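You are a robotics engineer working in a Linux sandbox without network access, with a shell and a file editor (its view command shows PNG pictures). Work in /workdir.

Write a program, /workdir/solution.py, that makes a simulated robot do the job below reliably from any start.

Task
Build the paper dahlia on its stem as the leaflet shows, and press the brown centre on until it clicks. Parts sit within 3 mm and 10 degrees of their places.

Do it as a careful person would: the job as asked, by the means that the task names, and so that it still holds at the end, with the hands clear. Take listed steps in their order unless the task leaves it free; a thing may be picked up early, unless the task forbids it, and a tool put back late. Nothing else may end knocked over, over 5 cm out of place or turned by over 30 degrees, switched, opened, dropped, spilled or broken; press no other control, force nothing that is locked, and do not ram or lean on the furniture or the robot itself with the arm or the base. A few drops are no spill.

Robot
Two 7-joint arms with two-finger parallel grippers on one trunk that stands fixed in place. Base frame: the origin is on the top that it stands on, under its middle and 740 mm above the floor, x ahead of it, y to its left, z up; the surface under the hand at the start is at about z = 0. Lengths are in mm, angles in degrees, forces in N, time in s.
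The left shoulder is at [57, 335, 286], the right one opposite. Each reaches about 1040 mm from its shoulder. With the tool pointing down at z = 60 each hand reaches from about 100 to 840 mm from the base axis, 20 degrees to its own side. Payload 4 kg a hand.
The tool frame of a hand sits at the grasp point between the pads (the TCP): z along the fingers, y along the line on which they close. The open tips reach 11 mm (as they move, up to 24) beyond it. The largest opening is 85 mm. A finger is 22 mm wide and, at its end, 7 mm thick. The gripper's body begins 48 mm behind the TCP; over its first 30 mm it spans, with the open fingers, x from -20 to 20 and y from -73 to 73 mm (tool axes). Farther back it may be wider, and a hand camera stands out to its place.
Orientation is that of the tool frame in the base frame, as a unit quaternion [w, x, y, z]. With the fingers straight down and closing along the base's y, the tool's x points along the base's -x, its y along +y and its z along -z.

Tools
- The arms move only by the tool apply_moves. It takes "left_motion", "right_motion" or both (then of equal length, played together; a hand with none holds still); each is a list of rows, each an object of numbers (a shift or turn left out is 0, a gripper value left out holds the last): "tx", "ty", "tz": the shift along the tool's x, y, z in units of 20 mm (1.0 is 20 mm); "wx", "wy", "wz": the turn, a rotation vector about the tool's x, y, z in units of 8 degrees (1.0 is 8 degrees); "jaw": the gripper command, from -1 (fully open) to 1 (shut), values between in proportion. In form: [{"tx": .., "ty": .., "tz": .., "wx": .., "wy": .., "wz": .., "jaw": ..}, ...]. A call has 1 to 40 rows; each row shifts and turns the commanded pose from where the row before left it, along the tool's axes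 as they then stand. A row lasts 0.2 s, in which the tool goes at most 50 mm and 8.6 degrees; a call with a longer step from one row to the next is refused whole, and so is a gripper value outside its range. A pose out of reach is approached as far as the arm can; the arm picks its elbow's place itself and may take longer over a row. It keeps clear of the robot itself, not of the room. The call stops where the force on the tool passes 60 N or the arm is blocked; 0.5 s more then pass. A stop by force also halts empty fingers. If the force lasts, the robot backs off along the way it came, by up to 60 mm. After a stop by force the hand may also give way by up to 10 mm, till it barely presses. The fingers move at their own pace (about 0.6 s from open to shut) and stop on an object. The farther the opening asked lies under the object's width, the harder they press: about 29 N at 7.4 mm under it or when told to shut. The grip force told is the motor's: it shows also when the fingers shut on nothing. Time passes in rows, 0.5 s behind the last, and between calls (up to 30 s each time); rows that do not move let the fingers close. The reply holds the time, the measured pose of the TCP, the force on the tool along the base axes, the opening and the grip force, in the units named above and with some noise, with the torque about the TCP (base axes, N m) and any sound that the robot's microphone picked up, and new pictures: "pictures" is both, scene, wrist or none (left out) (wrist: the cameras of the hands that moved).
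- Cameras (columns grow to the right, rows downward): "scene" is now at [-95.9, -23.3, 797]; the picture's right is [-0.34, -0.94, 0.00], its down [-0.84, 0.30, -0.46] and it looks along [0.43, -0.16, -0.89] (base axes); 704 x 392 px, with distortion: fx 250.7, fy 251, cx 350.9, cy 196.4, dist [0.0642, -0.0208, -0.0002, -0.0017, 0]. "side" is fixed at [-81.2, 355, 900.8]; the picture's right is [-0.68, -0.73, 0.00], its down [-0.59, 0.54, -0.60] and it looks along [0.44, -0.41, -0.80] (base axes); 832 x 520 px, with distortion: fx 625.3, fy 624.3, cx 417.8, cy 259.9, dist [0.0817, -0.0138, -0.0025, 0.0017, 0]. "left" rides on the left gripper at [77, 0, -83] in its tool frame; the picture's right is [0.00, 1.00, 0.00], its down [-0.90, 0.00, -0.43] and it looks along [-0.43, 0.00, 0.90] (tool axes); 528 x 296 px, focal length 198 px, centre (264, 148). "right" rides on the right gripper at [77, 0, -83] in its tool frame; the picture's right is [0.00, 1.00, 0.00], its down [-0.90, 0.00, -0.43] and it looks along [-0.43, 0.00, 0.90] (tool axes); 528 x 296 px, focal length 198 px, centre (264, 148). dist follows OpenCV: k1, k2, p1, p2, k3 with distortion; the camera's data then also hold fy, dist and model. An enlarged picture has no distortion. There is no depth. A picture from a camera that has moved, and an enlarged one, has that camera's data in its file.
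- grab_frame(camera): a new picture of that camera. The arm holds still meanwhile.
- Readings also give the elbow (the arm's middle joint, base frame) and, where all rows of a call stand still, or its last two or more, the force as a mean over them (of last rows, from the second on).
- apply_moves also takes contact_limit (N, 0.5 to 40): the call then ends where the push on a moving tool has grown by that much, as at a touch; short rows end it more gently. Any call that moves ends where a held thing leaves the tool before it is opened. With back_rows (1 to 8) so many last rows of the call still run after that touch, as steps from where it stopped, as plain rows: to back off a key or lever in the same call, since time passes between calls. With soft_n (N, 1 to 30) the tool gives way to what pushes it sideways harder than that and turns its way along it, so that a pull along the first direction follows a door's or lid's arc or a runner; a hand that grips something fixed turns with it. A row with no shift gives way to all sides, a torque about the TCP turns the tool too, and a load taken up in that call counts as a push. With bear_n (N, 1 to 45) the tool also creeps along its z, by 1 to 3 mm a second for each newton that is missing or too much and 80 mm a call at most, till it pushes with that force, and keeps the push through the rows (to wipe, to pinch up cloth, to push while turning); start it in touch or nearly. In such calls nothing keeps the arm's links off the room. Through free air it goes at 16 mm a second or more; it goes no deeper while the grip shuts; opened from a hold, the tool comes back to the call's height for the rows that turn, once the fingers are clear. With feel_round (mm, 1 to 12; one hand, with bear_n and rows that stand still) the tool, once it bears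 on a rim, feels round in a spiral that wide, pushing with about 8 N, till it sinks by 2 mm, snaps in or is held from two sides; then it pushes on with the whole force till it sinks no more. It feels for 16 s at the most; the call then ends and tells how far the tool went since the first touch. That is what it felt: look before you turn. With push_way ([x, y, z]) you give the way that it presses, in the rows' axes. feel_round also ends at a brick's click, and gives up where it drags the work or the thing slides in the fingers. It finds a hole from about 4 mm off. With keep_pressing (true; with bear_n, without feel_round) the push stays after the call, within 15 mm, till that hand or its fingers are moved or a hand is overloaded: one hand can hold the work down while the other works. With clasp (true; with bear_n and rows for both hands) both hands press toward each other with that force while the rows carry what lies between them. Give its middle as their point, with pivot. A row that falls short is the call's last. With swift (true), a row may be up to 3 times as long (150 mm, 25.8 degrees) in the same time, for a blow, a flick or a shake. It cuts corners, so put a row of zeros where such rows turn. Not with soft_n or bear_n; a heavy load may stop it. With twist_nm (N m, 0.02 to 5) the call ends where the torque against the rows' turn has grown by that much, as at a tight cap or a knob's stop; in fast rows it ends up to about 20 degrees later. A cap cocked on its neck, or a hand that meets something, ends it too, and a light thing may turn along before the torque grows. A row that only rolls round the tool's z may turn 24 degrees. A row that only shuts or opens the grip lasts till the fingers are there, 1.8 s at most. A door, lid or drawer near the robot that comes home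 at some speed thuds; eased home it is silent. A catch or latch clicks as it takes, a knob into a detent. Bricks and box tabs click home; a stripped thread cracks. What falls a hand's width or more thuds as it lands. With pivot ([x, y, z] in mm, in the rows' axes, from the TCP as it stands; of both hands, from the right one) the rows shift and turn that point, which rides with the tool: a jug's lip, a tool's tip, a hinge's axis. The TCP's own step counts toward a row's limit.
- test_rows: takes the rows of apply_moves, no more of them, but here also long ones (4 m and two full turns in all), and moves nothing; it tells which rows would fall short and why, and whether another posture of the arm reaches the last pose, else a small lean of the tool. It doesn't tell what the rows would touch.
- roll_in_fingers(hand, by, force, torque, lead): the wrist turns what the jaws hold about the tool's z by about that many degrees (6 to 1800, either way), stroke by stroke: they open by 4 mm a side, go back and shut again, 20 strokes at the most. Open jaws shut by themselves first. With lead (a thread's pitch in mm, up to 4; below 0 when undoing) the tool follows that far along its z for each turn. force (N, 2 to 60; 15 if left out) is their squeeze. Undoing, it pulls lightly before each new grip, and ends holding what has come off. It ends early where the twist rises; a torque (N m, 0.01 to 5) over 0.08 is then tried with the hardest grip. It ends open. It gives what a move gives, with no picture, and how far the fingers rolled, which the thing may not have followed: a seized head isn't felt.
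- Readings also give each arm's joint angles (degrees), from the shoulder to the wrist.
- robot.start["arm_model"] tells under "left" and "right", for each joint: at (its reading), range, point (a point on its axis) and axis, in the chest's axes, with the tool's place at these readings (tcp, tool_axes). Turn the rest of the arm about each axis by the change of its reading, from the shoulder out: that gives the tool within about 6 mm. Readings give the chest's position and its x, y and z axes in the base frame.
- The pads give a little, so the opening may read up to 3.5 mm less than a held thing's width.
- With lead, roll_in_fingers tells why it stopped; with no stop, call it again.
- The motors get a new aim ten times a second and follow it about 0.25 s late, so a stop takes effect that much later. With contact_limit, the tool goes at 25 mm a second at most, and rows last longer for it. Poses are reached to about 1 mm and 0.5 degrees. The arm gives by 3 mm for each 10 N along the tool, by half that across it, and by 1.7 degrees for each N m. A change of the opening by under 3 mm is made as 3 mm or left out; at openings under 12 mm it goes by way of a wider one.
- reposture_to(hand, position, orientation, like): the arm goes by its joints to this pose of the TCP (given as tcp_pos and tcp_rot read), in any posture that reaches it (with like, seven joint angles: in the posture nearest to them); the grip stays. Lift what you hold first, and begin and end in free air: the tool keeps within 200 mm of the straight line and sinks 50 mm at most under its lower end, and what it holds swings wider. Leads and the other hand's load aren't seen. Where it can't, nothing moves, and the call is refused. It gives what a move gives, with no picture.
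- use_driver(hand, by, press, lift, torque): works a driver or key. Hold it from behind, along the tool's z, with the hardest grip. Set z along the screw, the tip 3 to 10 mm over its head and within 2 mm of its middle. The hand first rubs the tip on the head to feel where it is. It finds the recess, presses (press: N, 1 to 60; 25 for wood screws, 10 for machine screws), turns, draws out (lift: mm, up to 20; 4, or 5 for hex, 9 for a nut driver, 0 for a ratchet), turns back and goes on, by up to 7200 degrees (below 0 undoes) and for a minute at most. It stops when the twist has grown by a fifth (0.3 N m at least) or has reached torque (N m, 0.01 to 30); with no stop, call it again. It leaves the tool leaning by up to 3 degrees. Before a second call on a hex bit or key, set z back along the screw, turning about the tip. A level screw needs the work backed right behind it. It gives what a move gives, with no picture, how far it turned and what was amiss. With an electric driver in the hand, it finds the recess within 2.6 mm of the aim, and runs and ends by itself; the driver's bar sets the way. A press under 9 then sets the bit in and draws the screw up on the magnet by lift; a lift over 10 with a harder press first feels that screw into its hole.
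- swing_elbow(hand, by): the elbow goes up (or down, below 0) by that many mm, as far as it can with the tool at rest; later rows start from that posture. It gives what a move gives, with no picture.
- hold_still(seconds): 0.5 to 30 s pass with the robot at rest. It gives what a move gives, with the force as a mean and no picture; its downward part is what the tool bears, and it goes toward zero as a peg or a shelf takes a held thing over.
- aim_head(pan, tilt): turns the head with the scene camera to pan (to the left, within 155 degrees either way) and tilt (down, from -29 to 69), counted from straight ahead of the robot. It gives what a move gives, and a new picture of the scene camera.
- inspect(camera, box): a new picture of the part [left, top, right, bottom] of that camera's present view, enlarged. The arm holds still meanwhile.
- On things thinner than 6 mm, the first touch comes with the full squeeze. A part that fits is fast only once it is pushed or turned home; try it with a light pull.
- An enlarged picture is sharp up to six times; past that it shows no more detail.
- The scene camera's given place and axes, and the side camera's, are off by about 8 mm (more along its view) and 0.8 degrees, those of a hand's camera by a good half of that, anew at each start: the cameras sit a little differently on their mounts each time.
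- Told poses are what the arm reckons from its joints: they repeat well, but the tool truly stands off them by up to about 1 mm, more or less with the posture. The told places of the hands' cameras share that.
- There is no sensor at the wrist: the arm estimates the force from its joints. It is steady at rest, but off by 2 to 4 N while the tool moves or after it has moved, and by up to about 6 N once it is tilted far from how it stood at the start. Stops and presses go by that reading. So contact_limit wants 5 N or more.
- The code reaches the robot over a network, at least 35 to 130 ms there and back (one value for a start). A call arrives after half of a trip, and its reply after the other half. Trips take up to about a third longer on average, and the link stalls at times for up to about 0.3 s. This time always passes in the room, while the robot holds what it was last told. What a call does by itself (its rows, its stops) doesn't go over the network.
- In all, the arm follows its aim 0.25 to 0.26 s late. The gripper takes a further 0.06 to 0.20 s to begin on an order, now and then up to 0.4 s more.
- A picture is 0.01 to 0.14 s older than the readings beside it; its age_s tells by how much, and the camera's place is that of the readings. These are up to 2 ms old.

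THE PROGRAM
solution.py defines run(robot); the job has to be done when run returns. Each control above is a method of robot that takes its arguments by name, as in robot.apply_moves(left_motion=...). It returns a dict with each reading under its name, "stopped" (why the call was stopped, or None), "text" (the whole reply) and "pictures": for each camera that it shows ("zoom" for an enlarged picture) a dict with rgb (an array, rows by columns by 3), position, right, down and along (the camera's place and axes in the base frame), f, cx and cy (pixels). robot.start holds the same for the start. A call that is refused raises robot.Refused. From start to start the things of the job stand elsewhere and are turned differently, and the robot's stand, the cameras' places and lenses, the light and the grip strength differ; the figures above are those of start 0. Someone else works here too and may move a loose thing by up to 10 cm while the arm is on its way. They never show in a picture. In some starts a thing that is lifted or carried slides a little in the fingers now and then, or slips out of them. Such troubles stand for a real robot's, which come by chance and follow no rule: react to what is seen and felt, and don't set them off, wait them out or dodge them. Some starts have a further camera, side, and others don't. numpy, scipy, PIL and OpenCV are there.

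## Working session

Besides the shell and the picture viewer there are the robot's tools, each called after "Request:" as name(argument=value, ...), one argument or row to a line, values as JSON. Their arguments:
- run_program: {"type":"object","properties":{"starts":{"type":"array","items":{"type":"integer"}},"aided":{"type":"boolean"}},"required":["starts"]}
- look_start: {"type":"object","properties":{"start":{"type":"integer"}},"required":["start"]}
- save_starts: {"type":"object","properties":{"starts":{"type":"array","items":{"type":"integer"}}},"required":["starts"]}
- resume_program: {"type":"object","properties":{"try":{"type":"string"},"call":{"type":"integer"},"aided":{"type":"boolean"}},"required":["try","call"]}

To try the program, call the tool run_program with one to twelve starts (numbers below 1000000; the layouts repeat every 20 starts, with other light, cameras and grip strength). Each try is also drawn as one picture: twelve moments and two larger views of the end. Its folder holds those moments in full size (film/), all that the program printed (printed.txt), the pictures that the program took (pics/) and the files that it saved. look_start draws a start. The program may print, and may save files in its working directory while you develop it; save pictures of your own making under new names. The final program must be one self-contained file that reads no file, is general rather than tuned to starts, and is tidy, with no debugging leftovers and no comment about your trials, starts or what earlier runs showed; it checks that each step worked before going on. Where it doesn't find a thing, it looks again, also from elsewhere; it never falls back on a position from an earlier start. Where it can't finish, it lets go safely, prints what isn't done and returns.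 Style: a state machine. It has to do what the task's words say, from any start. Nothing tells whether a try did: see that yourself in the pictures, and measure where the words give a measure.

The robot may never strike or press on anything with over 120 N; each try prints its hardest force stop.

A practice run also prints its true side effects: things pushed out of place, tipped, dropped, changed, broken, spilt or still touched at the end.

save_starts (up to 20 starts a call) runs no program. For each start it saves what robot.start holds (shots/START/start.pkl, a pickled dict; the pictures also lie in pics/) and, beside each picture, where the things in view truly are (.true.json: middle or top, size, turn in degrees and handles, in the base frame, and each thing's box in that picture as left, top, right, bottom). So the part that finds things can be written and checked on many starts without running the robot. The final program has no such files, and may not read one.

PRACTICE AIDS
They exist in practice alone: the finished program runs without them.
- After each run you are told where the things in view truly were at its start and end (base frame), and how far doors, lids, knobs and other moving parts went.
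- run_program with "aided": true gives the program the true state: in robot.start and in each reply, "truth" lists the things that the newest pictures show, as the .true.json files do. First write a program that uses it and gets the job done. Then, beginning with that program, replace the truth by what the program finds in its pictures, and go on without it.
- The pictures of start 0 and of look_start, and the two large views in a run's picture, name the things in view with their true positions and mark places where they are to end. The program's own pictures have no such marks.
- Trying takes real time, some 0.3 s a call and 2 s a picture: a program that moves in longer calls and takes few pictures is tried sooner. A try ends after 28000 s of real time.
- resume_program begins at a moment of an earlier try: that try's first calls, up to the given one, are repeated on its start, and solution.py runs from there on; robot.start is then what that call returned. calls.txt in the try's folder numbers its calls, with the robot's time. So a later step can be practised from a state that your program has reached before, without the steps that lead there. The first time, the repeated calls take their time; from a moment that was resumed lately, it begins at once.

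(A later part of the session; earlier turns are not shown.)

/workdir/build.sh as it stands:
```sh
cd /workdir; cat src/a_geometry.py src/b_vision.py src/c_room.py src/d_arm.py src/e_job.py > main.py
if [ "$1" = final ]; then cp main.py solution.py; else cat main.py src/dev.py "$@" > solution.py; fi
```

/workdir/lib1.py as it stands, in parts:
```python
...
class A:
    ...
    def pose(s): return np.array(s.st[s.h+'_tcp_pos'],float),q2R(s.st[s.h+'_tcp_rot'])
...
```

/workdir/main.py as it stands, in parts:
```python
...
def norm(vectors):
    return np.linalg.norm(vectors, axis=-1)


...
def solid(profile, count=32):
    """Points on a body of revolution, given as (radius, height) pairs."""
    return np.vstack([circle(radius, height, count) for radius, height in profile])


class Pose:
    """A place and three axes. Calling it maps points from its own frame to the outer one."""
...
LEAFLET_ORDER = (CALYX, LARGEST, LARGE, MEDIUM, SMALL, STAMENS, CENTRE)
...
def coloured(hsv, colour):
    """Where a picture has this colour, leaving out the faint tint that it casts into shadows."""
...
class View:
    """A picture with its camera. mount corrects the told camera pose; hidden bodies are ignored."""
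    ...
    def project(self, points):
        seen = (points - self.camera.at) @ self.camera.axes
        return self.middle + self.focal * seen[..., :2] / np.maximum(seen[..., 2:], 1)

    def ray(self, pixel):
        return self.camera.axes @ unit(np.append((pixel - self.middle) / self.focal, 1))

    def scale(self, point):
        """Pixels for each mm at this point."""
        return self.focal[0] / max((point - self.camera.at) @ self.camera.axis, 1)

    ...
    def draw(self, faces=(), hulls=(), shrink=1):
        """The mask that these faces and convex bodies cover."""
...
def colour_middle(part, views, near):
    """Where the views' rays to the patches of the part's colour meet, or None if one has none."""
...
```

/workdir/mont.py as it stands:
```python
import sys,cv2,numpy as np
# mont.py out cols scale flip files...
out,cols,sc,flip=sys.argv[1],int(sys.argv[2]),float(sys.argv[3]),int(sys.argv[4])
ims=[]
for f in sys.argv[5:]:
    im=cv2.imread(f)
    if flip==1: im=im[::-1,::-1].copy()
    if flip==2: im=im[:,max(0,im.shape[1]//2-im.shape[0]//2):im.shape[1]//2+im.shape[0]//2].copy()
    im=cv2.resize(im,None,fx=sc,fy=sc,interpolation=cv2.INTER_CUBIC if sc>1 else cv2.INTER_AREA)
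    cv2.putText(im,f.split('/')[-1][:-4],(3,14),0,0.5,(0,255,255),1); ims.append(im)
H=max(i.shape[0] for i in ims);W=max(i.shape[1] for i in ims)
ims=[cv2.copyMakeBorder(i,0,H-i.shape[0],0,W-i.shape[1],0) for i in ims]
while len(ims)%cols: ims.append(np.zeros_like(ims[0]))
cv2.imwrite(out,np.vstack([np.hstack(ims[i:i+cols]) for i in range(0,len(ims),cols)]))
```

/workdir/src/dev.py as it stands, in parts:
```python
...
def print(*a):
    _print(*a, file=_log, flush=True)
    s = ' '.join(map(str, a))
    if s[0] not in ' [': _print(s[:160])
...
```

Request:
run_program(
  starts=[140,141,143,145,147,149,152,154,157,158],
  aided=true,
)

```text
start 140: the program ran to its end; ended at 355 s after 270 calls; force stops 0; side effects: dahlia ring is still touched; picture: runs/034_start140/film.png
truly, at the start (base frame, mm): calyx middle [235.0, -197.0, 14.0], turned 175.0 degrees; largest petal ring middle [415.0, 152.0, 16.0], turned -90.0 degrees; large petal ring middle [422.0, -237.0, 20.0], turned -90.0 degrees; medium petal ring middle [234.0, 262.0, 24.0], turned -35.0 degrees; small petal ring middle [501.0, 302.0, 25.0], turned 64.0 degrees; stamen ring middle [152.0, -311.0, 12.0], turned 20.0 degrees; flower centre middle [244.0, 120.0, 23.0], turned -56.0 degrees; dahlia leaflet middle [640.0, -28.0, 133.0], turned -88.0 degrees; dahlia project board middle [360.0, -25.0, 5.0], turned -90.0 degrees; dahlia stem stand middle [315.0, -25.0, 86.0], turned -90.0 degrees
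truly, at the end (base frame, mm): calyx middle [315.0, -25.0, 99.0], turned 151.0 degrees; largest petal ring middle [313.0, -27.0, 111.0], turned -140.0 degrees; large petal ring middle [418.0, 559.0, 411.0], turned 70.0 degrees; medium petal ring middle [234.0, 262.0, 24.0], turned -35.0 degrees; small petal ring middle [501.0, 302.0, 25.0], turned 64.0 degrees; stamen ring middle [152.0, -311.0, 12.0], turned 20.0 degrees; flower centre middle [244.0, 120.0, 23.0], turned -56.0 degrees
large petal ring, lift: the right arm was stopped: stopped in row 5 (right hand): the held thing left the tool; the commanded pose is now the measured one
DROP large petal ring at [ 30.1 -59.  221.9] r=63
large petal ring, align: dropped
large petal ring, set_down: there is no place to put it down
large petal ring, set_down: there is no place to put it down
large petal ring, set_down: there is no place to put it down
large petal ring, set_down: there is no place to put it down
large petal ring, set_down: there is no place to put it down
large petal ring, set_down: there is no place to put it down
large petal ring, set_down: there is no place to put it down
large petal ring, set_down: there is no place to put it down
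While withdrawing: there is no place to put it down
Not done: large petal ring, medium petal ring, small petal ring, stamen ring, brown centre

start 141: the program ran to its end; ended at 673 s after 544 calls; force stops 0; side effects: none; picture: runs/034_start141/film.png
truly, at the start (base frame, mm): calyx middle [242.0, -314.0, 14.0], turned -177.0 degrees; largest petal ring middle [415.0, 102.0, 16.0], turned -90.0 degrees; large petal ring middle [443.0, -264.0, 20.0], turned 95.0 degrees; medium petal ring middle [319.0, 256.0, 24.0], turned -96.0 degrees; small petal ring middle [200.0, 78.0, 22.0], turned -44.0 degrees; stamen ring middle [234.0, -426.0, 21.0], turned -118.0 degrees; flower centre middle [491.0, 215.0, 23.0], turned 5.0 degrees; dahlia leaflet middle [644.0, -98.0, 133.0], turned -91.0 degrees; dahlia stem stand middle [315.0, -75.0, 86.0], turned -90.0 degrees; dahlia project board middle [360.0, -75.0, 5.0], turned -90.0 degrees
truly, at the end (base frame, mm): calyx middle [315.0, -74.0, 99.0], turned 150.0 degrees; largest petal ring middle [312.0, -77.0, 110.0], turned -141.0 degrees; large petal ring middle [313.0, -74.0, 125.0], turned 168.0 degrees; medium petal ring middle [315.0, -75.0, 139.0], turned 150.0 degrees; small petal ring middle [315.0, -75.0, 150.0], turned 30.0 degrees; stamen ring middle [315.0, -74.0, 156.0], turned 19.0 degrees; flower centre middle [315.0, -75.0, 168.0], turned -92.0 degrees
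DROP small petal ring at [-81.3 100.4 221.1] r=128
small petal ring, align: dropped
The dahlia is built and its centre has clicked on.

start 143: the program ran to its end; ended at 2558 s after 1600 calls; force stops 0; side effects: none; picture: runs/034_start143/film.png
truly, at the start (base frame, mm): calyx middle [199.0, -260.0, 11.0], turned -53.0 degrees; largest petal ring middle [415.0, 102.0, 16.0], turned -90.0 degrees; large petal ring middle [404.0, -276.0, 20.0], turned 10.0 degrees; medium petal ring middle [214.0, 255.0, 24.0], turned 51.0 degrees; small petal ring middle [270.0, 75.0, 25.0], turned -90.0 degrees; stamen ring middle [230.0, -429.0, 21.0], turned -70.0 degrees; flower centre middle [501.0, 234.0, 23.0], turned 116.0 degrees; dahlia leaflet middle [638.0, -61.0, 133.0], turned -91.0 degrees; dahlia stem stand middle [315.0, -75.0, 86.0], turned -90.0 degrees; dahlia project board middle [360.0, -75.0, 5.0], turned -90.0 degrees
truly, at the end (base frame, mm): calyx middle [289.0, -111.0, 54.0], turned -127.0 degrees; largest petal ring middle [415.0, 102.0, 16.0], turned -90.0 degrees; large petal ring middle [404.0, -276.0, 20.0], turned 10.0 degrees; medium petal ring middle [214.0, 255.0, 24.0], turned 51.0 degrees; small petal ring middle [270.0, 75.0, 25.0], turned -90.0 degrees; stamen ring middle [230.0, -429.0, 21.0], turned -70.0 degrees; flower centre middle [501.0, 234.0, 23.0], turned 116.0 degrees
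calyx, lift: the left arm was stopped: stopped in row 5 (left hand): the held thing left the tool; the commanded pose is now the measured one
DROP calyx at [-16.4 -28.9 221.1] r=32
calyx, align: dropped
calyx, examine: it is nowhere in sight
calyx, examine: it is nowhere in sight
calyx, examine: it is nowhere in sight
calyx, examine: it is nowhere in sight
calyx, examine: it is nowhere in sight
calyx, examine: it is nowhere in sight
calyx, examine: it is nowhere in sight
calyx, examine: it is nowhere in sight
calyx, examine: it is nowhere in sight
calyx, examine: it is nowhere in sight
calyx, examine: it is nowhere in sight
calyx, examine: it is nowhere in sight
calyx, examine: it is nowhere in sight
calyx, examine: it is nowhere in sight
calyx, examine: it is nowhere in sight
calyx, examine: it is nowhere in sight
Not done: calyx, largest petal ring, large petal ring, medium petal ring, small petal ring, stamen ring, brown centre

start 145: the program ran to its end; ended at 673 s after 523 calls; force stops 0; side effects: none; picture: runs/034_start145/film.png
truly, at the start (base frame, mm): calyx middle [243.0, -180.0, 14.0], turned 58.0 degrees; largest petal ring middle [446.0, 140.0, 16.0], turned 179.0 degrees; large petal ring middle [448.0, -240.0, 20.0], turned -84.0 degrees; medium petal ring middle [241.0, 368.0, 18.0], turned 66.0 degrees; small petal ring middle [288.0, 218.0, 25.0], turned 59.0 degrees; stamen ring middle [262.0, -366.0, 21.0], turned 95.0 degrees; flower centre middle [452.0, 252.0, 23.0], turned 6.0 degrees; dahlia leaflet middle [643.0, 28.0, 133.0], turned -91.0 degrees; dahlia stem stand middle [315.0, -25.0, 86.0], turned -90.0 degrees; dahlia project board middle [360.0, -25.0, 5.0], turned -90.0 degrees
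truly, at the end (base frame, mm): calyx middle [315.0, -25.0, 99.0], turned 29.0 degrees; largest petal ring middle [313.0, -22.0, 110.0], turned 114.0 degrees; large petal ring middle [317.0, -25.0, 125.0], turned 10.0 degrees; medium petal ring middle [315.0, -25.0, 139.0], turned -91.0 degrees; small petal ring middle [315.0, -25.0, 150.0], turned -32.0 degrees; stamen ring middle [315.0, -25.0, 156.0], turned -127.0 degrees; flower centre middle [315.0, -25.0, 168.0], turned -89.0 degrees
DROP calyx at [-25.2 -51.9 220.7] r=55
calyx, align: dropped
calyx, lift: the left arm fell short
The dahlia is built and its centre has clicked on.

start 147: the program ran to its end; ended at 850 s after 686 calls; force stops 0; side effects: none; picture: runs/034_start147/film.png
truly, at the start (base frame, mm): calyx middle [275.0, -206.0, 14.0], turned -164.0 degrees; largest petal ring middle [415.0, 152.0, 16.0], turned -90.0 degrees; large petal ring middle [422.0, -237.0, 20.0], turned -90.0 degrees; medium petal ring middle [241.0, 344.0, 24.0], turned 127.0 degrees; small petal ring middle [229.0, 179.0, 25.0], turned 144.0 degrees; stamen ring middle [225.0, -371.0, 21.0], turned -105.0 degrees; flower centre middle [449.0, 274.0, 23.0], turned -54.0 degrees; dahlia stem stand middle [315.0, -25.0, 86.0], turned -90.0 degrees; dahlia leaflet middle [629.0, -10.0, 133.0], turned -91.0 degrees; dahlia project board middle [360.0, -25.0, 5.0], turned -90.0 degrees
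truly, at the end (base frame, mm): calyx middle [314.0, -25.0, 99.0], turned 150.0 degrees; largest petal ring middle [313.0, -27.0, 110.0], turned -142.0 degrees; large petal ring middle [315.0, -28.0, 125.0], turned -90.0 degrees; medium petal ring middle [315.0, -25.0, 139.0], turned 149.0 degrees; small petal ring middle [315.0, -25.0, 150.0], turned 89.0 degrees; stamen ring middle [315.0, -25.0, 156.0], turned -90.0 degrees; flower centre middle [315.0, -25.0, 168.0], turned -143.0 degrees
DROP large petal ring at [  63.9 -124.4  220.6] r=140
large petal ring, align: dropped
DROP small petal ring at [-19.1  46.1 221. ] r=47
small petal ring, align: dropped
DROP stamen ring at [-19.6 -79.9 221.4] r=83
stamen ring, align: dropped
The dahlia is built and its centre has clicked on.

start 149: the program ran to its end; ended at 976 s after 737 calls; force stops 0; side effects: none; picture: runs/034_start149/film.png
truly, at the start (base frame, mm): calyx middle [252.0, -164.0, 14.0], turned -13.0 degrees; largest petal ring middle [412.0, 144.0, 16.0], turned 92.0 degrees; large petal ring middle [422.0, -237.0, 20.0], turned -90.0 degrees; medium petal ring middle [251.0, 282.0, 24.0], turned 167.0 degrees; small petal ring middle [241.0, 144.0, 25.0], turned 95.0 degrees; stamen ring middle [196.0, -306.0, 15.0], turned 158.0 degrees; flower centre middle [477.0, 298.0, 23.0], turned -164.0 degrees; dahlia stem stand middle [315.0, -25.0, 86.0], turned -90.0 degrees; dahlia leaflet middle [630.0, -24.0, 133.0], turned -91.0 degrees; dahlia project board middle [360.0, -25.0, 5.0], turned -90.0 degrees
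truly, at the end (base frame, mm): calyx middle [315.0, -25.0, 99.0], turned -47.0 degrees; largest petal ring middle [317.0, -24.0, 110.0], turned 13.0 degrees; large petal ring middle [317.0, -24.0, 125.0], turned 13.0 degrees; medium petal ring middle [315.0, -25.0, 139.0], turned -90.0 degrees; small petal ring middle [314.0, -25.0, 150.0], turned 150.0 degrees; stamen ring middle [315.0, -25.0, 156.0], turned 126.0 degrees; flower centre middle [315.0, -25.0, 168.0], turned 104.0 degrees
DROP largest petal ring at [ 48.9  85.3 220.4] r=97
largest petal ring, align: dropped
DROP medium petal ring at [-30.1 141.1 221.1] r=141
medium petal ring, align: dropped
medium petal ring, grasp: the fingers have not closed on it
DROP stamen ring at [ -22.6 -112.9  220.6] r=115
stamen ring, align: dropped
The dahlia is built and its centre has clicked on.

start 152: the program ran to its end; ended at 777 s after 607 calls; force stops 0; side effects: none; picture: runs/034_start152/film.png
truly, at the start (base frame, mm): calyx middle [254.0, -299.0, 14.0], turned 116.0 degrees; largest petal ring middle [415.0, 52.0, 16.0], turned -90.0 degrees; large petal ring middle [433.0, -321.0, 20.0], turned 151.0 degrees; medium petal ring middle [243.0, 204.0, 24.0], turned 54.0 degrees; small petal ring middle [211.0, 16.0, 25.0], turned 102.0 degrees; stamen ring middle [215.0, -434.0, 21.0], turned 159.0 degrees; flower centre middle [464.0, 241.0, 23.0], turned -15.0 degrees; dahlia leaflet middle [639.0, -149.0, 133.0], turned -90.0 degrees; dahlia stem stand middle [315.0, -125.0, 86.0], turned -90.0 degrees; dahlia project board middle [360.0, -125.0, 5.0], turned -90.0 degrees
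truly, at the end (base frame, mm): calyx middle [315.0, -125.0, 99.0], turned 90.0 degrees; largest petal ring middle [313.0, -127.0, 110.0], turned -142.0 degrees; large petal ring middle [313.0, -126.0, 125.0], turned -142.0 degrees; medium petal ring middle [315.0, -125.0, 139.0], turned 89.0 degrees; small petal ring middle [315.0, -125.0, 150.0], turned 151.0 degrees; stamen ring middle [315.0, -125.0, 156.0], turned -54.0 degrees; flower centre middle [315.0, -125.0, 168.0], turned -141.0 degrees
DROP medium petal ring at [-31.7 143.1 221. ] r=144
medium petal ring, align: dropped
brown centre, grasp: it has moved
The dahlia is built and its centre has clicked on.

start 154: the program ran to its end; ended at 900 s after 700 calls; force stops 0; side effects: none; picture: runs/034_start154/film.png
truly, at the start (base frame, mm): calyx middle [250.0, -138.0, 14.0], turned 36.0 degrees; largest petal ring middle [415.0, 202.0, 16.0], turned -90.0 degrees; large petal ring middle [422.0, -187.0, 20.0], turned -90.0 degrees; medium petal ring middle [231.0, 337.0, 24.0], turned 71.0 degrees; small petal ring middle [230.0, 174.0, 25.0], turned 1.0 degrees; stamen ring middle [262.0, -282.0, 21.0], turned -88.0 degrees; flower centre middle [454.0, 323.0, 23.0], turned 21.0 degrees; dahlia leaflet middle [636.0, -35.0, 133.0], turned -91.0 degrees; dahlia stem stand middle [315.0, 25.0, 86.0], turned -90.0 degrees; dahlia project board middle [360.0, 25.0, 5.0], turned -90.0 degrees
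truly, at the end (base frame, mm): calyx middle [315.0, 24.0, 99.0], turned 27.0 degrees; largest petal ring middle [317.0, 27.0, 110.0], turned 62.0 degrees; large petal ring middle [317.0, 23.0, 125.0], turned -41.0 degrees; medium petal ring middle [315.0, 24.0, 139.0], turned 90.0 degrees; small petal ring middle [315.0, 24.0, 150.0], turned -31.0 degrees; stamen ring middle [315.0, 25.0, 156.0], turned -127.0 degrees; flower centre middle [315.0, 25.0, 168.0], turned 105.0 degrees
DROP calyx at [-36.3 -91.7 220.8] r=97
calyx, align: dropped
DROP largest petal ring at [ 15.2  27.4 220.8] r=31
largest petal ring, align: dropped
DROP small petal ring at [-30.   52.2 220.5] r=57
small petal ring, align: dropped
DROP brown centre at [ 41.5  89.  221.9] r=98
brown centre, align: dropped
The dahlia is built and its centre has clicked on.

start 157: the program ran to its end; ended at 1118 s after 870 calls; force stops 0; side effects: none; picture: runs/034_start157/film.png
truly, at the start (base frame, mm): calyx middle [205.0, -184.0, 13.0], turned -17.0 degrees; largest petal ring middle [415.0, 152.0, 16.0], turned -90.0 degrees; large petal ring middle [422.0, -237.0, 20.0], turned -90.0 degrees; medium petal ring middle [259.0, 338.0, 24.0], turned -61.0 degrees; small petal ring middle [226.0, 161.0, 25.0], turned -142.0 degrees; stamen ring middle [202.0, -318.0, 18.0], turned -105.0 degrees; flower centre middle [457.0, 299.0, 23.0], turned -78.0 degrees; dahlia leaflet middle [629.0, 11.0, 133.0], turned -90.0 degrees; dahlia stem stand middle [315.0, -25.0, 86.0], turned -90.0 degrees; dahlia project board middle [360.0, -25.0, 5.0], turned -90.0 degrees
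truly, at the end (base frame, mm): calyx middle [314.0, -25.0, 99.0], turned -28.0 degrees; largest petal ring middle [312.0, -26.0, 110.0], turned -138.0 degrees; large petal ring middle [316.0, -24.0, 125.0], turned 20.0 degrees; medium petal ring middle [314.0, -25.0, 139.0], turned -86.0 degrees; small petal ring middle [314.0, -25.0, 150.0], turned -31.0 degrees; stamen ring middle [314.0, -25.0, 156.0], turned -163.0 degrees; flower centre middle [314.0, -25.0, 168.0], turned -87.0 degrees
DROP calyx at [-36.1 -47.6 221.4] r=59
calyx, align: dropped
DROP medium petal ring at [ -4.3  31.9 221.6] r=30
medium petal ring, align: dropped
DROP small petal ring at [-40.4  86.5 220.2] r=93
small petal ring, align: dropped
small petal ring, align: it does not come to rest over the pin
DROP stamen ring at [-20.9 -96.6 221.1] r=97
stamen ring, align: dropped
DROP brown centre at [ 36.6  88.2 222.7] r=94
brown centre, align: dropped
The dahlia is built and its centre has clicked on.

start 158: the program ran to its end; ended at 771 s after 593 calls; force stops 0; side effects: none; picture: runs/034_start158/film.png
truly, at the start (base frame, mm): calyx middle [191.0, -152.0, 14.0], turned 28.0 degrees; largest petal ring middle [365.0, 202.0, 16.0], turned -90.0 degrees; large petal ring middle [390.0, -156.0, 20.0], turned 108.0 degrees; medium petal ring middle [232.0, 393.0, 24.0], turned 71.0 degrees; small petal ring middle [204.0, 197.0, 25.0], turned -170.0 degrees; stamen ring middle [165.0, -283.0, 21.0], turned 33.0 degrees; flower centre middle [137.0, 83.0, 12.0], turned 72.0 degrees; dahlia leaflet middle [594.0, 50.0, 133.0], turned -91.0 degrees; dahlia project board middle [310.0, 25.0, 5.0], turned -90.0 degrees; dahlia stem stand middle [265.0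, 25.0, 86.0], turned -90.0 degrees
truly, at the end (base frame, mm): calyx middle [264.0, 26.0, 99.0], turned -30.0 degrees; largest petal ring middle [262.0, 26.0, 110.0], turned 168.0 degrees; large petal ring middle [263.0, 24.0, 125.0], turned -141.0 degrees; medium petal ring middle [265.0, 26.0, 139.0], turned -89.0 degrees; small petal ring middle [265.0, 26.0, 150.0], turned -150.0 degrees; stamen ring middle [265.0, 25.0, 156.0], turned -89.0 degrees; flower centre middle [265.0, 25.0, 168.0], turned 115.0 degrees
DROP large petal ring at [ 10.3 -11.6 220.5] r=17
large petal ring, align: dropped
The dahlia is built and its centre has clicked on.
```

```bash
cd /workdir; sed -n '/DROP large/,$p' runs/034_start140/log.txt | cut -c1-210 | head -34; sed -n '/DROP large/,$p' runs/034_start140/log.txt | grep test_rows | sed 's/.*(row [0-9]*: //; s/; short.*//' | sort | uniq -c; echo; sed -n '/DROP calyx/,$p' runs/034_start143/log.txt | cut -c1-180 | head -24
```

```text
DROP large petal ring at [ 30.1 -59.  221.9] r=63
large petal ring, align: dropped
[recover] large petal ring #230 t=287.8 right
[find] large petal ring #232 t=290.5 right
   joints [[-21, 9, 7, 76, -1, 95, 138], [-19, 9, 10, 76, -2, 95, 139]]
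[examine] large petal ring #235 t=294.3 right
   choose right at[ 385.8 -149.8  230. ] lean[0. 0.] yaw 79.4 wind 310 slack 203  0.0s
   d020 1.00 at[ 385.1 -129.5   30.9] lean[-120.6  133.3] yaw 178.7   TRUE c[384.0, -127.0, 20.0] yaw 85.0 tilt 180 z[9.0, 31.0]
[grasp] large petal ring #243 t=305.1 right
   choose left at[ 380.9 -183.3   27.4] lean[ 0.2 -0.2] yaw 85.6 wind 144 slack 110 skew 180 0.0s
   d021 0.82 at[ 383.2 -130.5   31.9] lean[-177.   -28.3] yaw -67.4   TRUE c[384.0, -127.0, 20.0] yaw 85.0 tilt 180 z[9.0, 31.0]
   feel [ -0.2   0.4 -37. ] left 0.6 [ 379.5 -184.3   36.6]
   feel [-0.   0.1 -8. ] left -0.1 [ 379.1 -183.9   27.8]
   closed asked 62.2 width 66.0 force 11.4
[lift] large petal ring #264 t=340.0 left
   d022 0.79 at[ 402.6 -155.4  231.9] lean[-142.7  107.2] yaw -159.7 | rel at[57.9  1.3  0.9] lean[147.8 100.5] yaw 67.7 w 65.6  TRUE c[404.0, -155.0, 222.0] yaw 86.0 tilt 180 z[211.0, 233.0]
   d023 0.79 at[ 402.6 -155.4  231.9] lean[-140.7  109.8] yaw -110.4 | rel at[57.9  1.3  0.9] lean[149.6  97.7] yaw 117.0 w 65.6  TRUE c[404.0, -155.0, 222.0] yaw 86.0 tilt 180 z[211.0, 233.0]
[set_down] large petal ring #269 t=344.5 left
   choose: none
large petal ring, set_down: there is no place to put it down
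[recover] large petal ring #269 t=344.5 left
[set_down] large petal ring #269 t=344.5 left
   choose: none
large petal ring, set_down: there is no place to put it down
[recover] large petal ring #269 t=344.5 left
[set_down] large petal ring #269 t=344.5 left
   choose: none
large petal ring, set_down: there is no place to put it down
[recover] large petal ring #269 t=344.5 left
[set_down] large petal ring #269 t=344.5 left
   choose: none
large petal ring, set_down: there is no place to put it down
[recover] large petal ring #269 t=344.5 left
[set_down] large petal ring #269 t=344.5 left

DROP calyx at [-16.4 -28.9 221.1] r=32
calyx, align: dropped
[recover] calyx #129 t=163.5 left
[find] calyx #131 t=166.4 left
   joints [[-47, 11, -26, 75, 5, 95, 132], [118, -10, 140, 77, 6, 95, 133]]
[examine] calyx #134 t=171.6 left
   choose left at[ 300.2 -117.9  230. ] lean[0. 0.] yaw 108.2 wind 170 slack 151  0.0s
   d006 0.33 at[300.8 -96.4  19.8] lean[-19.3  -6.6] yaw -117.8   TRUE c[289.0, -111.0, 54.0] yaw -127.0 tilt 53 z[1.0, 107.0]
[examine] calyx #142 t=182.5 left
   choose right at[315.4 -74.7 230. ] lean[0. 0.] yaw -104.8 wind 150 slack 194  0.0s
     #151 ELBOW right [128.9, -601.1, 601.0]
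   choose left at[305.6 -85.8 230. ] lean[0. 0.] yaw 90.6 wind 150 slack 173  0.0s
     #153 ELBOW right [129.1, -600.1, 602.0]
     #154 ELBOW right [129.9, -599.1, 602.0]
     #156 ELBOW right [128.9, -599.0, 602.2]
     #157 ELBOW right [128.9, -599.0, 602.2]
   d007 0.38 at[ 305.  -106.1   54. ] lean[ 18.3 -55. ] yaw 84.9   TRUE c[289.0, -111.0, 54.0] yaw -127.0 tilt 53 z[1.0, 107.0]
[examine] calyx #158 t=207.7 left
     #159 ELBOW right [129.9, -598.8, 601.8]
     #160 ELBOW right [128.9, -599.0, 602.2]
     #162 ELBOW right [128.9, -599.0, 602.2]
     #163 ELBOW right [128.9, -599.0, 602.2]
     #165 ELBOW right [128.9, -599.0, 602.2]
     #166 ELBOW right [128.9, -599.0, 602.2]
```

```bash
cd /workdir && for d in runs/034*; do echo -n "$d: "; grep ELBOW $d/log.txt | sed 's/.*ELBOW //; s/[][,]//g' | awk '{y=$3<0?-$3:$3; if(y>m[$1])m[$1]=y; if(!z||$4<z)z=$4} END{printf "left %s right %s minz %s\n", m["left"], m["right"], z}'; done; grep -B3 -m1 ELBOW runs/034_start143/log.txt | cut -c1-160;  grep -h joints runs/034*/log.txt | sort | uniq -c | sort -rn | awk '{print}' | sed 's/.*joints//' | python3 -c "
import sys,ast
import numpy as np
J=np.array([ast.literal_eval(l.strip()) for l in sys.stdin]).reshape(-1,7)
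print(np.percentile(J,[0,5,25,50,75,95,100],axis=0).round())"; sed -n '/DROP large/,$p' runs/034_start140/log.txt | grep -c test_rows; python3 mont.py pics/m.png 2 1.0 0 runs/034_start143/d006*.jpg runs/034_start143/d007*.jpg
```

```text
runs/034_start140: left  right  minz 
runs/034_start141: left  right  minz 
runs/034_start143: left  right 603 minz 598.8
runs/034_start145: left  right  minz 
runs/034_start147: left  right  minz 
runs/034_start149: left  right  minz 
runs/034_start152: left  right  minz 
runs/034_start154: left  right  minz 
runs/034_start157: left  right  minz 
runs/034_start158: left  right  minz 
   d006 0.33 at[300.8 -96.4  19.8] lean[-19.3  -6.6] yaw -117.8   TRUE c[289.0, -111.0, 54.0] yaw -127.0 tilt 53 z[1.0, 107.0]
[examine] calyx #142 t=182.5 left
   choose right at[315.4 -74.7 230. ] lean[0. 0.] yaw -104.8 wind 150 slack 194  0.0s
     #151 ELBOW right [128.9, -601.1, 601.0]
[[-162.  -33. -112.   74.  -17.   95.  101.]
 [ -60.  -27.  -44.   75.   -8.   95.  106.]
 [ -39.    9.  -16.   75.   -4.   95.  131.]
 [ -23.    9.    4.   76.    1.   95.  136.]
 [   4.   11.   39.   77.    6.   96.  141.]
 [ 100.   14.  110.   78.   30.  103.  146.]
 [ 123.   29.  145.   78.   34.  106.  157.]]
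0
```

View /workdir/pics/m.png

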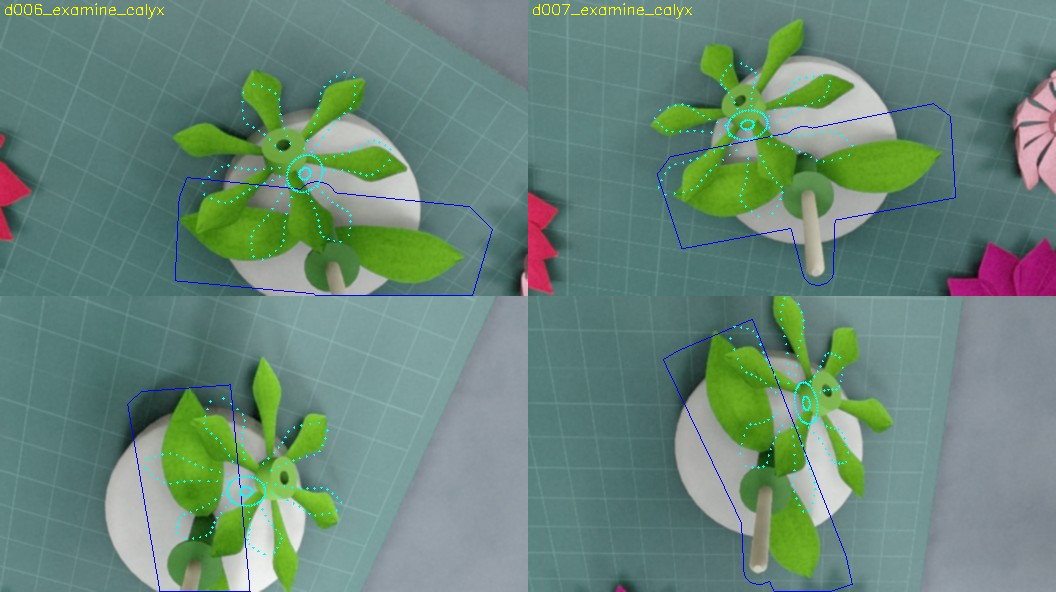

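```bash
cd /workdir && cat t_exam.py | head -50; ls runs/*/*examine*.pkl | wc -l
```

```text
import sys,re,glob,json,time
from main import *
np.set_printoptions(precision=1,suppress=True,linewidth=200)
P={p.name:p for p in LEAFLET_ORDER}
for run in sys.argv[1:]:
    names=sorted(glob.glob(run+'/pics/*_zoom.png'))
    arr=np.array([cv2.resize(255*(cv2.GaussianBlur(cv2.imread(f).astype(np.float32),(0,0),.8)/255)**.75,(132,74),interpolation=cv2.INTER_AREA) for f in names])
    mounts=[]; n=0
    for line in open(run+'/printed.txt'):
        m=re.match(r'\s+mount (\[.*?\]) stand (\[.*?\])',line)
        if m: mounts.append(eval(m[1]))
        m=re.match(r'\[(\w+)\] (.*?) #(\d+) t=\S+ (\w+)',line)
        if m: state,part=m[1],P[m[2]]
        m=re.match(r'\s+refine d(\d+) at\[(.*?)\] lean\[(.*?)\] yaw (\S+) overlap (\S+)(.*)',line)
        if m and state=='examine':
            n=n+1 if 'last' in dir() and last is part else 0; last=part
            if n>2: continue
            V=[]; at=np.array(list(map(float,m[2].split())))
            for k in (0,1):
                d=cv2.resize(cv2.imread(glob.glob(run+'/d%03d_*'%(int(m[1])+k))[0]).astype(np.float32),(132,74),interpolation=cv2.INTER_AREA)
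                f=names[np.minimum(np.abs(arr-d),10).mean((1,2,3)).argmin()]; c=json.load(open(f[:-3]+'json')); c['rgb']=cv2.imread(f)[:,:,::-1]
                hand=Pose(c['position'],np.stack([c['right'],c['down'],c['along']],1))@HAND_CAMERA.inverse()
                V.append(View(c,np.array(mounts[int(at[1]<0)]),[hand(b) for b in finger_bodies(85)]))
            t=time.time(); p,sh=locate(part,V,at+[5,-6,10]); tr=re.search(r'yaw (\S+)',m[6])
            print(run[-2:],m[1],part.name[:7],p.at,lean_to(p.axis)[:2],'dyaw %.1f share %.2f %.1fs'%(wrap(p.yaw-float(tr[1]),part.period),sh,time.time()-t),m[6])
910
```

```bash
cd /workdir && cat > t_hard.py <<'EOF'
import sys, glob, pickle, time
from main import *
np.set_printoptions(precision=1, suppress=True, linewidth=200)
P = {p.name: p for p in LEAFLET_ORDER}
def load(f):
    d = pickle.load(open(f, 'rb')); V = []
    for png, cam, mount, hidden in d['views']:
        V.append(View(dict(cam, rgb=cv2.imdecode(png, 1)), mount, hidden))
    A, b = np.zeros((3, 3)), np.zeros(3)
    for v in V:
        r = v.ray(v.size / 2); M = np.eye(3) - np.outer(r, r); A += M; b += M @ v.camera.at
    return d, V, P[d['part']], np.linalg.solve(A, b)
def right(d, part, pose):
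    t = d['truth']
    return norm(pose(part.middle) - t['centre']) < 6 and abs(pose.tilt - t['tilt']) < 9
if __name__ == '__main__':
    hard, seen = [], set()
    for f in sorted(glob.glob('runs/*/*examine*.pkl')):
        d = pickle.load(open(f, 'rb')); t = d['truth']
        if not t or len(d['views']) != 2: continue
        part = P[d['part']]; pose = Pose(*d['pose'])
        if d['share'] > 0.7 and right(d, part, pose): continue
        d, V, part, lead = load(f)
        if not all(((v.project(np.array(t['centre'])) > 20) & (v.project(np.array(t['centre'])) < v.size - 20)).all() for v in V): continue
        key = (f.split('/')[1], d['part'], tuple(np.round(np.array(t['centre']) / 6)), tuple(np.round(lead / 15)))
        if key in seen: continue
        seen.add(key); hard.append(f)
        print(f[5:-4], '%.2f' % d['share'], right(d, part, pose), t['centre'], t['tilt'], 'lead', lead)
    pickle.dump(hard, open('hard.pkl', 'wb'))
EOF
sh build.sh; python3 t_hard.py
```

```text
012_start31/d049_examine_stamen 0.66 True [224.0, -370.0, 21.0] 0 lead [ 226.1 -383.4   16.9]
012_start31/d055_examine_stamen 0.66 True [310.0, -79.0, 169.0] 31 lead [313.9 -76.3 167.8]
018_start51/d054_examine_stamen 0.62 True [229.0, -368.0, 21.0] 0 lead [ 239.7 -370.9    3.1]
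019_start82/d032_examine_medium 0.65 True [237.0, 120.0, 38.0] 38 lead [251.7 125.1  26.5]
019_start82/d036_examine_medium 0.64 True [237.0, 120.0, 38.0] 38 lead [246.  123.8  23.5]
019_start83/d028_examine_medium 0.60 True [283.0, 19.0, 40.0] 44 lead [303.1  18.   30.3]
022_start135/d024_examine_large 0.44 False [327.0, -116.0, 71.0] 74 lead [356.8 -46.5  36.8]
031_start82/d001_examine_medium 0.61 True [237.0, 120.0, 38.0] 38 lead [247.8 124.3  23. ]
034_start143/d006_examine_calyx 0.33 False [289.0, -111.0, 54.0] 53 lead [ 298.4 -118.4   27.1]
034_start143/d007_examine_calyx 0.38 False [289.0, -111.0, 54.0] 53 lead [304.3 -85.5  56.1]
034_start143/d008_examine_calyx 0.37 False [289.0, -111.0, 54.0] 53 lead [ 298.5 -129.9   22.9]
034_start143/d009_examine_calyx 0.35 False [289.0, -111.0, 54.0] 53 lead [281.3 -91.8  21.7]
034_start143/d010_examine_calyx 0.37 False [289.0, -111.0, 54.0] 53 lead [ 274.5 -102.4   25.1]
034_start143/d013_examine_calyx 0.31 False [289.0, -111.0, 54.0] 53 lead [ 298.5 -119.5   21.3]
034_start143/d016_examine_calyx 0.29 False [289.0, -111.0, 54.0] 53 lead [276.4 -82.3  28.5]
034_start143/d030_examine_calyx 0.33 False [289.0, -111.0, 54.0] 53 lead [278.3 -82.2  21.7]
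034_start143/d037_examine_calyx 0.32 False [289.0, -111.0, 54.0] 53 lead [277.3 -82.6  24.9]
034_start143/d038_examine_calyx 0.35 False [289.0, -111.0, 54.0] 53 lead [ 275.2 -103.4    7.3]
034_start143/d043_examine_calyx 0.43 False [289.0, -111.0, 54.0] 53 lead [ 298.2 -129.8   20.7]
034_start143/d044_examine_calyx 0.36 False [289.0, -111.0, 54.0] 53 lead [279.6 -92.9  26. ]
034_start143/d046_examine_calyx 0.38 False [289.0, -111.0, 54.0] 53 lead [ 272.9 -111.2    8.9]
034_start143/d048_examine_calyx 0.39 False [289.0, -111.0, 54.0] 53 lead [ 299.8 -117.9    6.8]
034_start143/d050_examine_calyx 0.38 False [289.0, -111.0, 54.0] 53 lead [ 299.3 -130.     7.1]
034_start143/d058_examine_calyx 0.34 False [289.0, -111.0, 54.0] 53 lead [277.9 -82.4  25.2]
034_start143/d077_examine_calyx 0.34 False [289.0, -111.0, 54.0] 53 lead [304.4 -85.4  51.7]
034_start152/d007_examine_largest 0.26 False [415.0, 52.0, 16.0] 0 lead [420.9  55.4  29.1]
034_start152/d008_examine_largest 0.47 False [415.0, 52.0, 16.0] 0 lead [416.3  50.7  23.9]
034_start157/d004_examine_calyx 0.34 False [276.0, -74.0, 37.0] 29 lead [281.6 -79.1  24.7]
034_start157/d005_examine_calyx 0.33 False [276.0, -74.0, 37.0] 29 lead [296.  -46.   39.5]
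```

```bash
cd /workdir && python3 mont.py pics/m.png 3 0.8 0 runs/034_start152/d007*.jpg runs/034_start152/d008*.jpg runs/034_start157/d004*.jpg; sed -n '/\[find\] largest/,/\[grasp\] largest/p' runs/034_start152/log.txt | cut -c1-170 | head -20
```

```text
[find] largest petal ring #115 t=148.5 left
   joints [[-33, 9, -8, 76, 1, 95, 136], [-33, 9, -8, 75, 1, 95, 135]]
[examine] largest petal ring #118 t=153.9 left
   choose right at[422.2  54.2 230. ] lean[0. 0.] yaw -123.2 wind 170 slack 133  0.0s
   d007 0.26 at[407.2  51.4 -35.8] lean[-14.7  21.8] yaw 145.7   TRUE c[415.0, 52.0, 16.0] yaw -90.0 tilt 0 z[9.0, 22.0]
[examine] largest petal ring #125 t=164.0 right
   choose right at[ 315.  -124.8  230. ] lean[0. 0.] yaw -110.8 wind 150 slack 166  0.0s
   choose right at[ 315.  -124.8  230. ] lean[0. 0.] yaw -110.8 wind 150 slack 166  0.0s
[examine] largest petal ring #139 t=181.4 right
   choose right at[417.7  50.8 230. ] lean[0. 0.] yaw -123.1 wind 170 slack 138  0.0s
   d008 0.47 at[418.9  53.2 -11. ] lean[-1.1 -0.5] yaw 9.7   TRUE c[415.0, 52.0, 16.0] yaw -90.0 tilt 0 z[9.0, 22.0]
[examine] largest petal ring #154 t=205.9 right
   choose right at[415.6  67.3 230. ] lean[0. 0.] yaw -101.7 wind 150 slack 128  0.0s
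   d009 0.90 at[415.1  56.4   9.4] lean[-0.6 -0.6] yaw -38.5   TRUE c[415.0, 52.0, 16.0] yaw -90.0 tilt 0 z[9.0, 22.0]
[grasp] largest petal ring #166 t=227.3 right
```

View /workdir/pics/m.png

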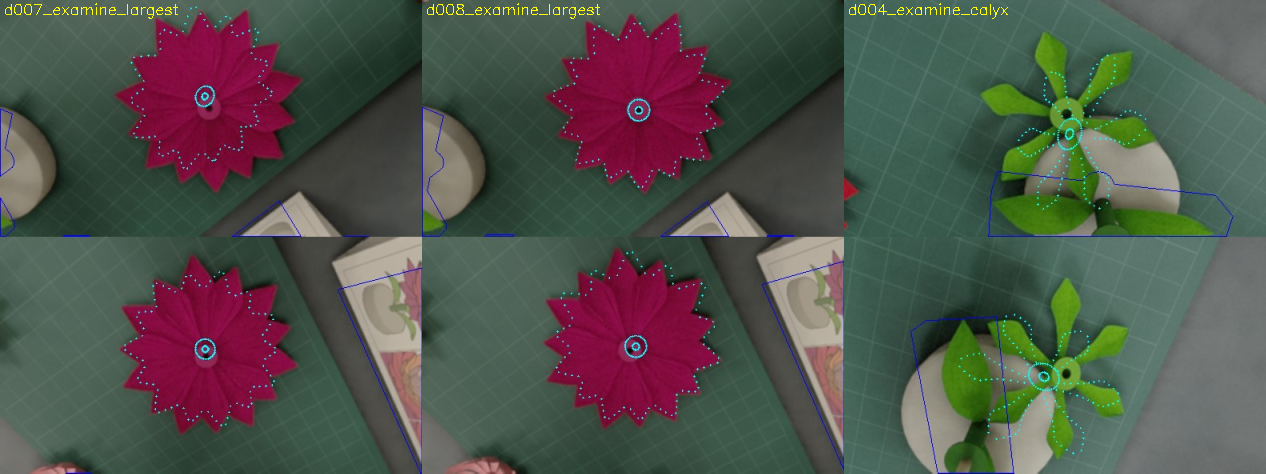

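```bash
cd /workdir && cat > t_m2.py <<'EOF'
from t_hard import *
rows = []
for f in sys.argv[1:]:
    d, V, part, lead = load(f); ims = []
    for v in V:
        m = coloured(v.hsv, part.colour); im = v.image.astype(np.uint8)[:, :, ::-1].copy(); im[m] = im[m] // 2 + 127
        ims.append(cv2.resize(im, (396, 222)))
        c = v.project(np.array(d['truth']['centre'])).astype(int); r = int(part.radius * 0.55 * v.scale(lead))
        h = v.hsv[c[1] - r:c[1] + r, c[0] - r:c[0] + r].reshape(-1, 3)
        print(f[-24:], 'hue', np.percentile(h[:, 0], [2, 25, 50, 75, 98]), 'sat', np.round(np.percentile(h[:, 1], [2, 50, 98]), 2).tolist())
    print('  middle', colour_middle(part, V, lead), d['truth']['centre'])
    rows.append(np.vstack(ims))
cv2.imwrite('pics/m.png', np.hstack(rows))
EOF
python3 t_m2.py runs/034_start152/d007*.pkl runs/034_start157/d004*.pkl runs/034_start143/d006*.pkl; grep "mat at" runs/034_start152/log.txt
```

```text
d007_examine_largest.pkl hue [339.4 341.8 343.1 344.7 347.2] sat [0.88, 0.98, 0.99]
d007_examine_largest.pkl hue [339.1 341.9 342.8 343.6 346.2] sat [0.87, 0.98, 0.99]
  middle [407.8  55.2 -54.9] [415.0, 52.0, 16.0]
7/d004_examine_calyx.pkl hue [ 47.8  92.   96.9 144.3 153. ] sat [0.16, 0.64, 0.97]
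7/d004_examine_calyx.pkl hue [ 49.3  92.2  96.8 144.8 155.3] sat [0.13, 0.66, 0.97]
  middle [296.  -56.1  24.2] [276.0, -74.0, 37.0]
3/d006_examine_calyx.pkl hue [ 79.1  94.7  97.4 103.8 174.4] sat [0.02, 0.46, 0.96]
3/d006_examine_calyx.pkl hue [ 83.6  95.   98.3 115.9 177.9] sat [0.02, 0.49, 0.94]
  middle [307.  -93.1  36. ] [289.0, -111.0, 54.0]
   mat at[ 363. -131.    9.] lean[0. 0.] yaw -90.0 [365. 147.] stand [ 315.6 -130.6    9. ] leaflet at[ 540.  -188.6    0. ] lean[0. 0.] yaw 0.0 213.0
```

View /workdir/pics/m.png

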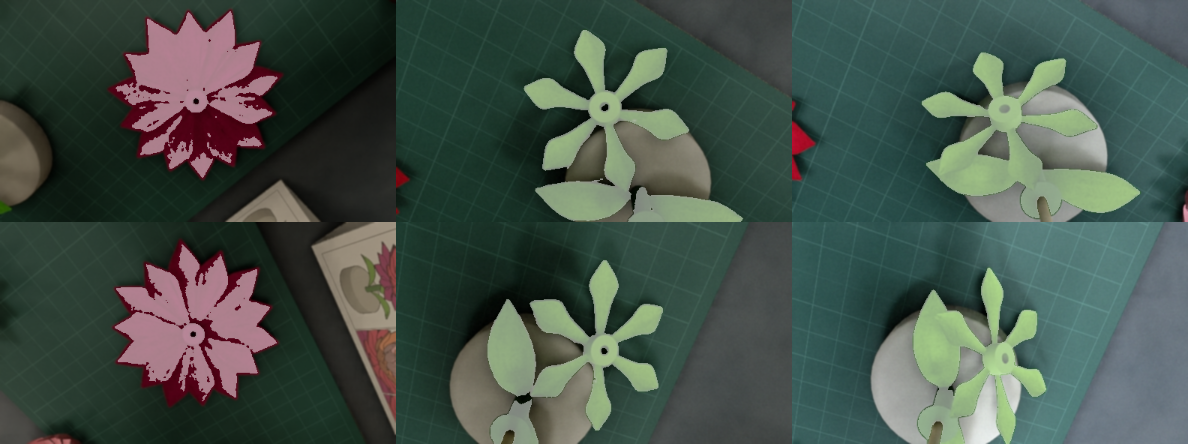

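```bash
cd /workdir && cat > t_hue.py <<'EOF'
from t_hard import *
import collections, re
out = collections.defaultdict(dict)
for run in sorted(glob.glob('runs/0*')):
    for f in sorted(glob.glob(run + '/d*_grasp_*.pkl') + glob.glob(run + '/d*_verify_calyx.pkl')):
        d = pickle.load(open(f, 'rb'))
        if d['share'] < 0.8: continue
        png, cam, mount, hidden = d['views'][0]; v = View(dict(cam, rgb=cv2.imdecode(png, 1)), mount, hidden)
        part = P[d['part']]; pose = Pose(*d['pose']); key = (run[5:], tuple(np.round(mount, 2)))
        m = cv2.erode(v.draw(pose(part.faces), [pose(solid(part.core))]) * v.usable, np.ones((5, 5))) > 0
        px = v.image[m]
        out[key][part.name.split()[0]] = px[np.random.RandomState(0).choice(len(px), 600)]
pickle.dump(dict(out), open('hue.pkl', 'wb'))
for name, part in [(p.name.split()[0], p) for p in LEAFLET_ORDER]:
    H, S, inside = [], [], []
    for k, o in out.items():
        if name in o:
            hsv = cv2.cvtColor(o[name][None] / 255, cv2.COLOR_RGB2HSV)[0]; h = (hsv[:, 0] - part.colour.hue[0] + 90) % 360 - 90 + part.colour.hue[0]
            H.append(np.percentile(h, [3, 50, 97])); S.append(np.percentile(hsv[:, 1], [3, 50, 97])); inside.append(coloured(hsv[None], part.colour).mean())
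    H, S = np.array(H), np.array(S)
    print(name, len(H), part.colour, '\n   hue lo', np.percentile(H[:, 0], [0, 5]), 'med', np.percentile(H[:, 1], [0, 5, 50, 95, 100]), 'hi', np.percentile(H[:, 2], [95, 100]),
          '\n   sat lo', np.round(np.percentile(S[:, 0], [0, 5]), 2).tolist(), 'med', np.round(np.percentile(S[:, 1], [0, 50, 100]), 2).tolist(), 'hi', np.round(S[:, 2].max(), 2), 'inside', np.round(np.sort(inside)[:5], 2).tolist())
EOF
python3 t_hue.py
```

```text
calyx 71 Colour(hue=(68, 128), saturation=(0.42, 1)) 
   hue lo [43.8 47.5] med [ 89.4  90.8  94.7  99.7 103.8] hi [104.8 107.8] 
   sat lo [0.3, 0.38] med [0.92, 0.95, 0.97] hi 0.99 inside [0.93, 0.94, 0.94, 0.95, 0.95]
largest 71 Colour(hue=(312, 344), saturation=(0.6, 1)) 
   hue lo [326.6 328.4] med [329.4 330.7 335.5 339.5 340.7] hi [345. 350.] 
   sat lo [0.83, 0.87] med [0.94, 0.96, 0.97] hi 0.99 inside [0.85, 0.87, 0.88, 0.94, 0.95]
large 71 Colour(hue=(345, 366), saturation=(0.72, 1)) 
   hue lo [348.7 351. ] med [352.4 352.9 354.8 356.7 357. ] hi [358.8 359.4] 
   sat lo [0.84, 0.87] med [0.94, 0.96, 0.97] hi 0.99 inside [0.98, 0.99, 1.0, 1.0, 1.0]
medium 74 Colour(hue=(5, 30), saturation=(0.55, 1)) 
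   hue lo [4.1 6.4] med [10.9 13.1 16.2 17.5 18.2] hi [20.2 28.2] 
   sat lo [0.66, 0.68] med [0.84, 0.89, 0.95] hi 0.98 inside [0.96, 0.96, 0.97, 0.98, 0.98]
small 61 Colour(hue=(335, 378), saturation=(0.17, 0.68)) 
   hue lo [345.8 351.1] med [348.9 353.  357.5 361.6 362.3] hi [364.  383.7] 
   sat lo [0.26, 0.31] med [0.37, 0.47, 0.56] hi 0.74 inside [0.84, 0.87, 0.88, 0.9, 0.9]
stamen 60 Colour(hue=(30, 62), saturation=(0.5, 1)) 
   hue lo [20.4 25.2] med [31.8 35.  41.  44.9 45.4] hi [50.1 60. ] 
   sat lo [0.8, 0.84] med [0.97, 0.98, 0.99] hi 1.0 inside [0.71, 0.8, 0.85, 0.88, 0.88]
brown 60 Colour(hue=(2, 36), saturation=(0.5, 1)) 
   hue lo [ 9.7 11.6] med [15.8 16.5 19.8 23.7 25.1] hi [28.8 29.6] 
   sat lo [0.81, 0.83] med [0.88, 0.92, 0.95] hi 0.99 inside [0.98, 1.0, 1.0, 1.0, 1.0]
```

Request:
save_starts(
  starts=[900,901,902,903,904,905,906,907,908,909,910,911,912,913,914,915,916,917,918,919],
)

```text
shots/900: start.pkl, pics/000_scene.true.json, pics/000_right.true.json, pics/000_left.true.json, pics/000_side.true.json
shots/901: start.pkl, pics/000_scene.true.json, pics/000_right.true.json, pics/000_left.true.json, pics/000_side.true.json
shots/902: start.pkl, pics/000_scene.true.json, pics/000_right.true.json, pics/000_left.true.json, pics/000_side.true.json
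shots/903: start.pkl, pics/000_scene.true.json, pics/000_right.true.json, pics/000_left.true.json, pics/000_side.true.json
shots/904: start.pkl, pics/000_scene.true.json, pics/000_right.true.json, pics/000_left.true.json, pics/000_side.true.json
shots/905: start.pkl, pics/000_scene.true.json, pics/000_right.true.json, pics/000_left.true.json, pics/000_side.true.json
shots/906: start.pkl, pics/000_scene.true.json, pics/000_right.true.json, pics/000_left.true.json, pics/000_side.true.json
shots/907: start.pkl, pics/000_scene.true.json, pics/000_right.true.json, pics/000_left.true.json, pics/000_side.true.json
shots/908: start.pkl, pics/000_scene.true.json, pics/000_right.true.json, pics/000_left.true.json, pics/000_side.true.json
shots/909: start.pkl, pics/000_scene.true.json, pics/000_right.true.json, pics/000_left.true.json, pics/000_side.true.json
shots/910: start.pkl, pics/000_scene.true.json, pics/000_right.true.json, pics/000_left.true.json, pics/000_side.true.json
shots/911: start.pkl, pics/000_scene.true.json, pics/000_right.true.json, pics/000_left.true.json, pics/000_side.true.json
shots/912: start.pkl, pics/000_scene.true.json, pics/000_right.true.json, pics/000_left.true.json, pics/000_side.true.json
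shots/913: start.pkl, pics/000_scene.true.json, pics/000_right.true.json, pics/000_left.true.json, pics/000_side.true.json
shots/914: start.pkl, pics/000_scene.true.json, pics/000_right.true.json, pics/000_left.true.json, pics/000_side.true.json
shots/915: start.pkl, pics/000_scene.true.json, pics/000_right.true.json, pics/000_left.true.json, pics/000_side.true.json
shots/916: start.pkl, pics/000_scene.true.json, pics/000_right.true.json, pics/000_left.true.json, pics/000_side.true.json
shots/917: start.pkl, pics/000_scene.true.json, pics/000_right.true.json, pics/000_left.true.json, pics/000_side.true.json
shots/918: start.pkl, pics/000_scene.true.json, pics/000_right.true.json, pics/000_left.true.json, pics/000_side.true.json
shots/919: start.pkl, pics/000_scene.true.json, pics/000_right.true.json, pics/000_left.true.json, pics/000_side.true.json
```

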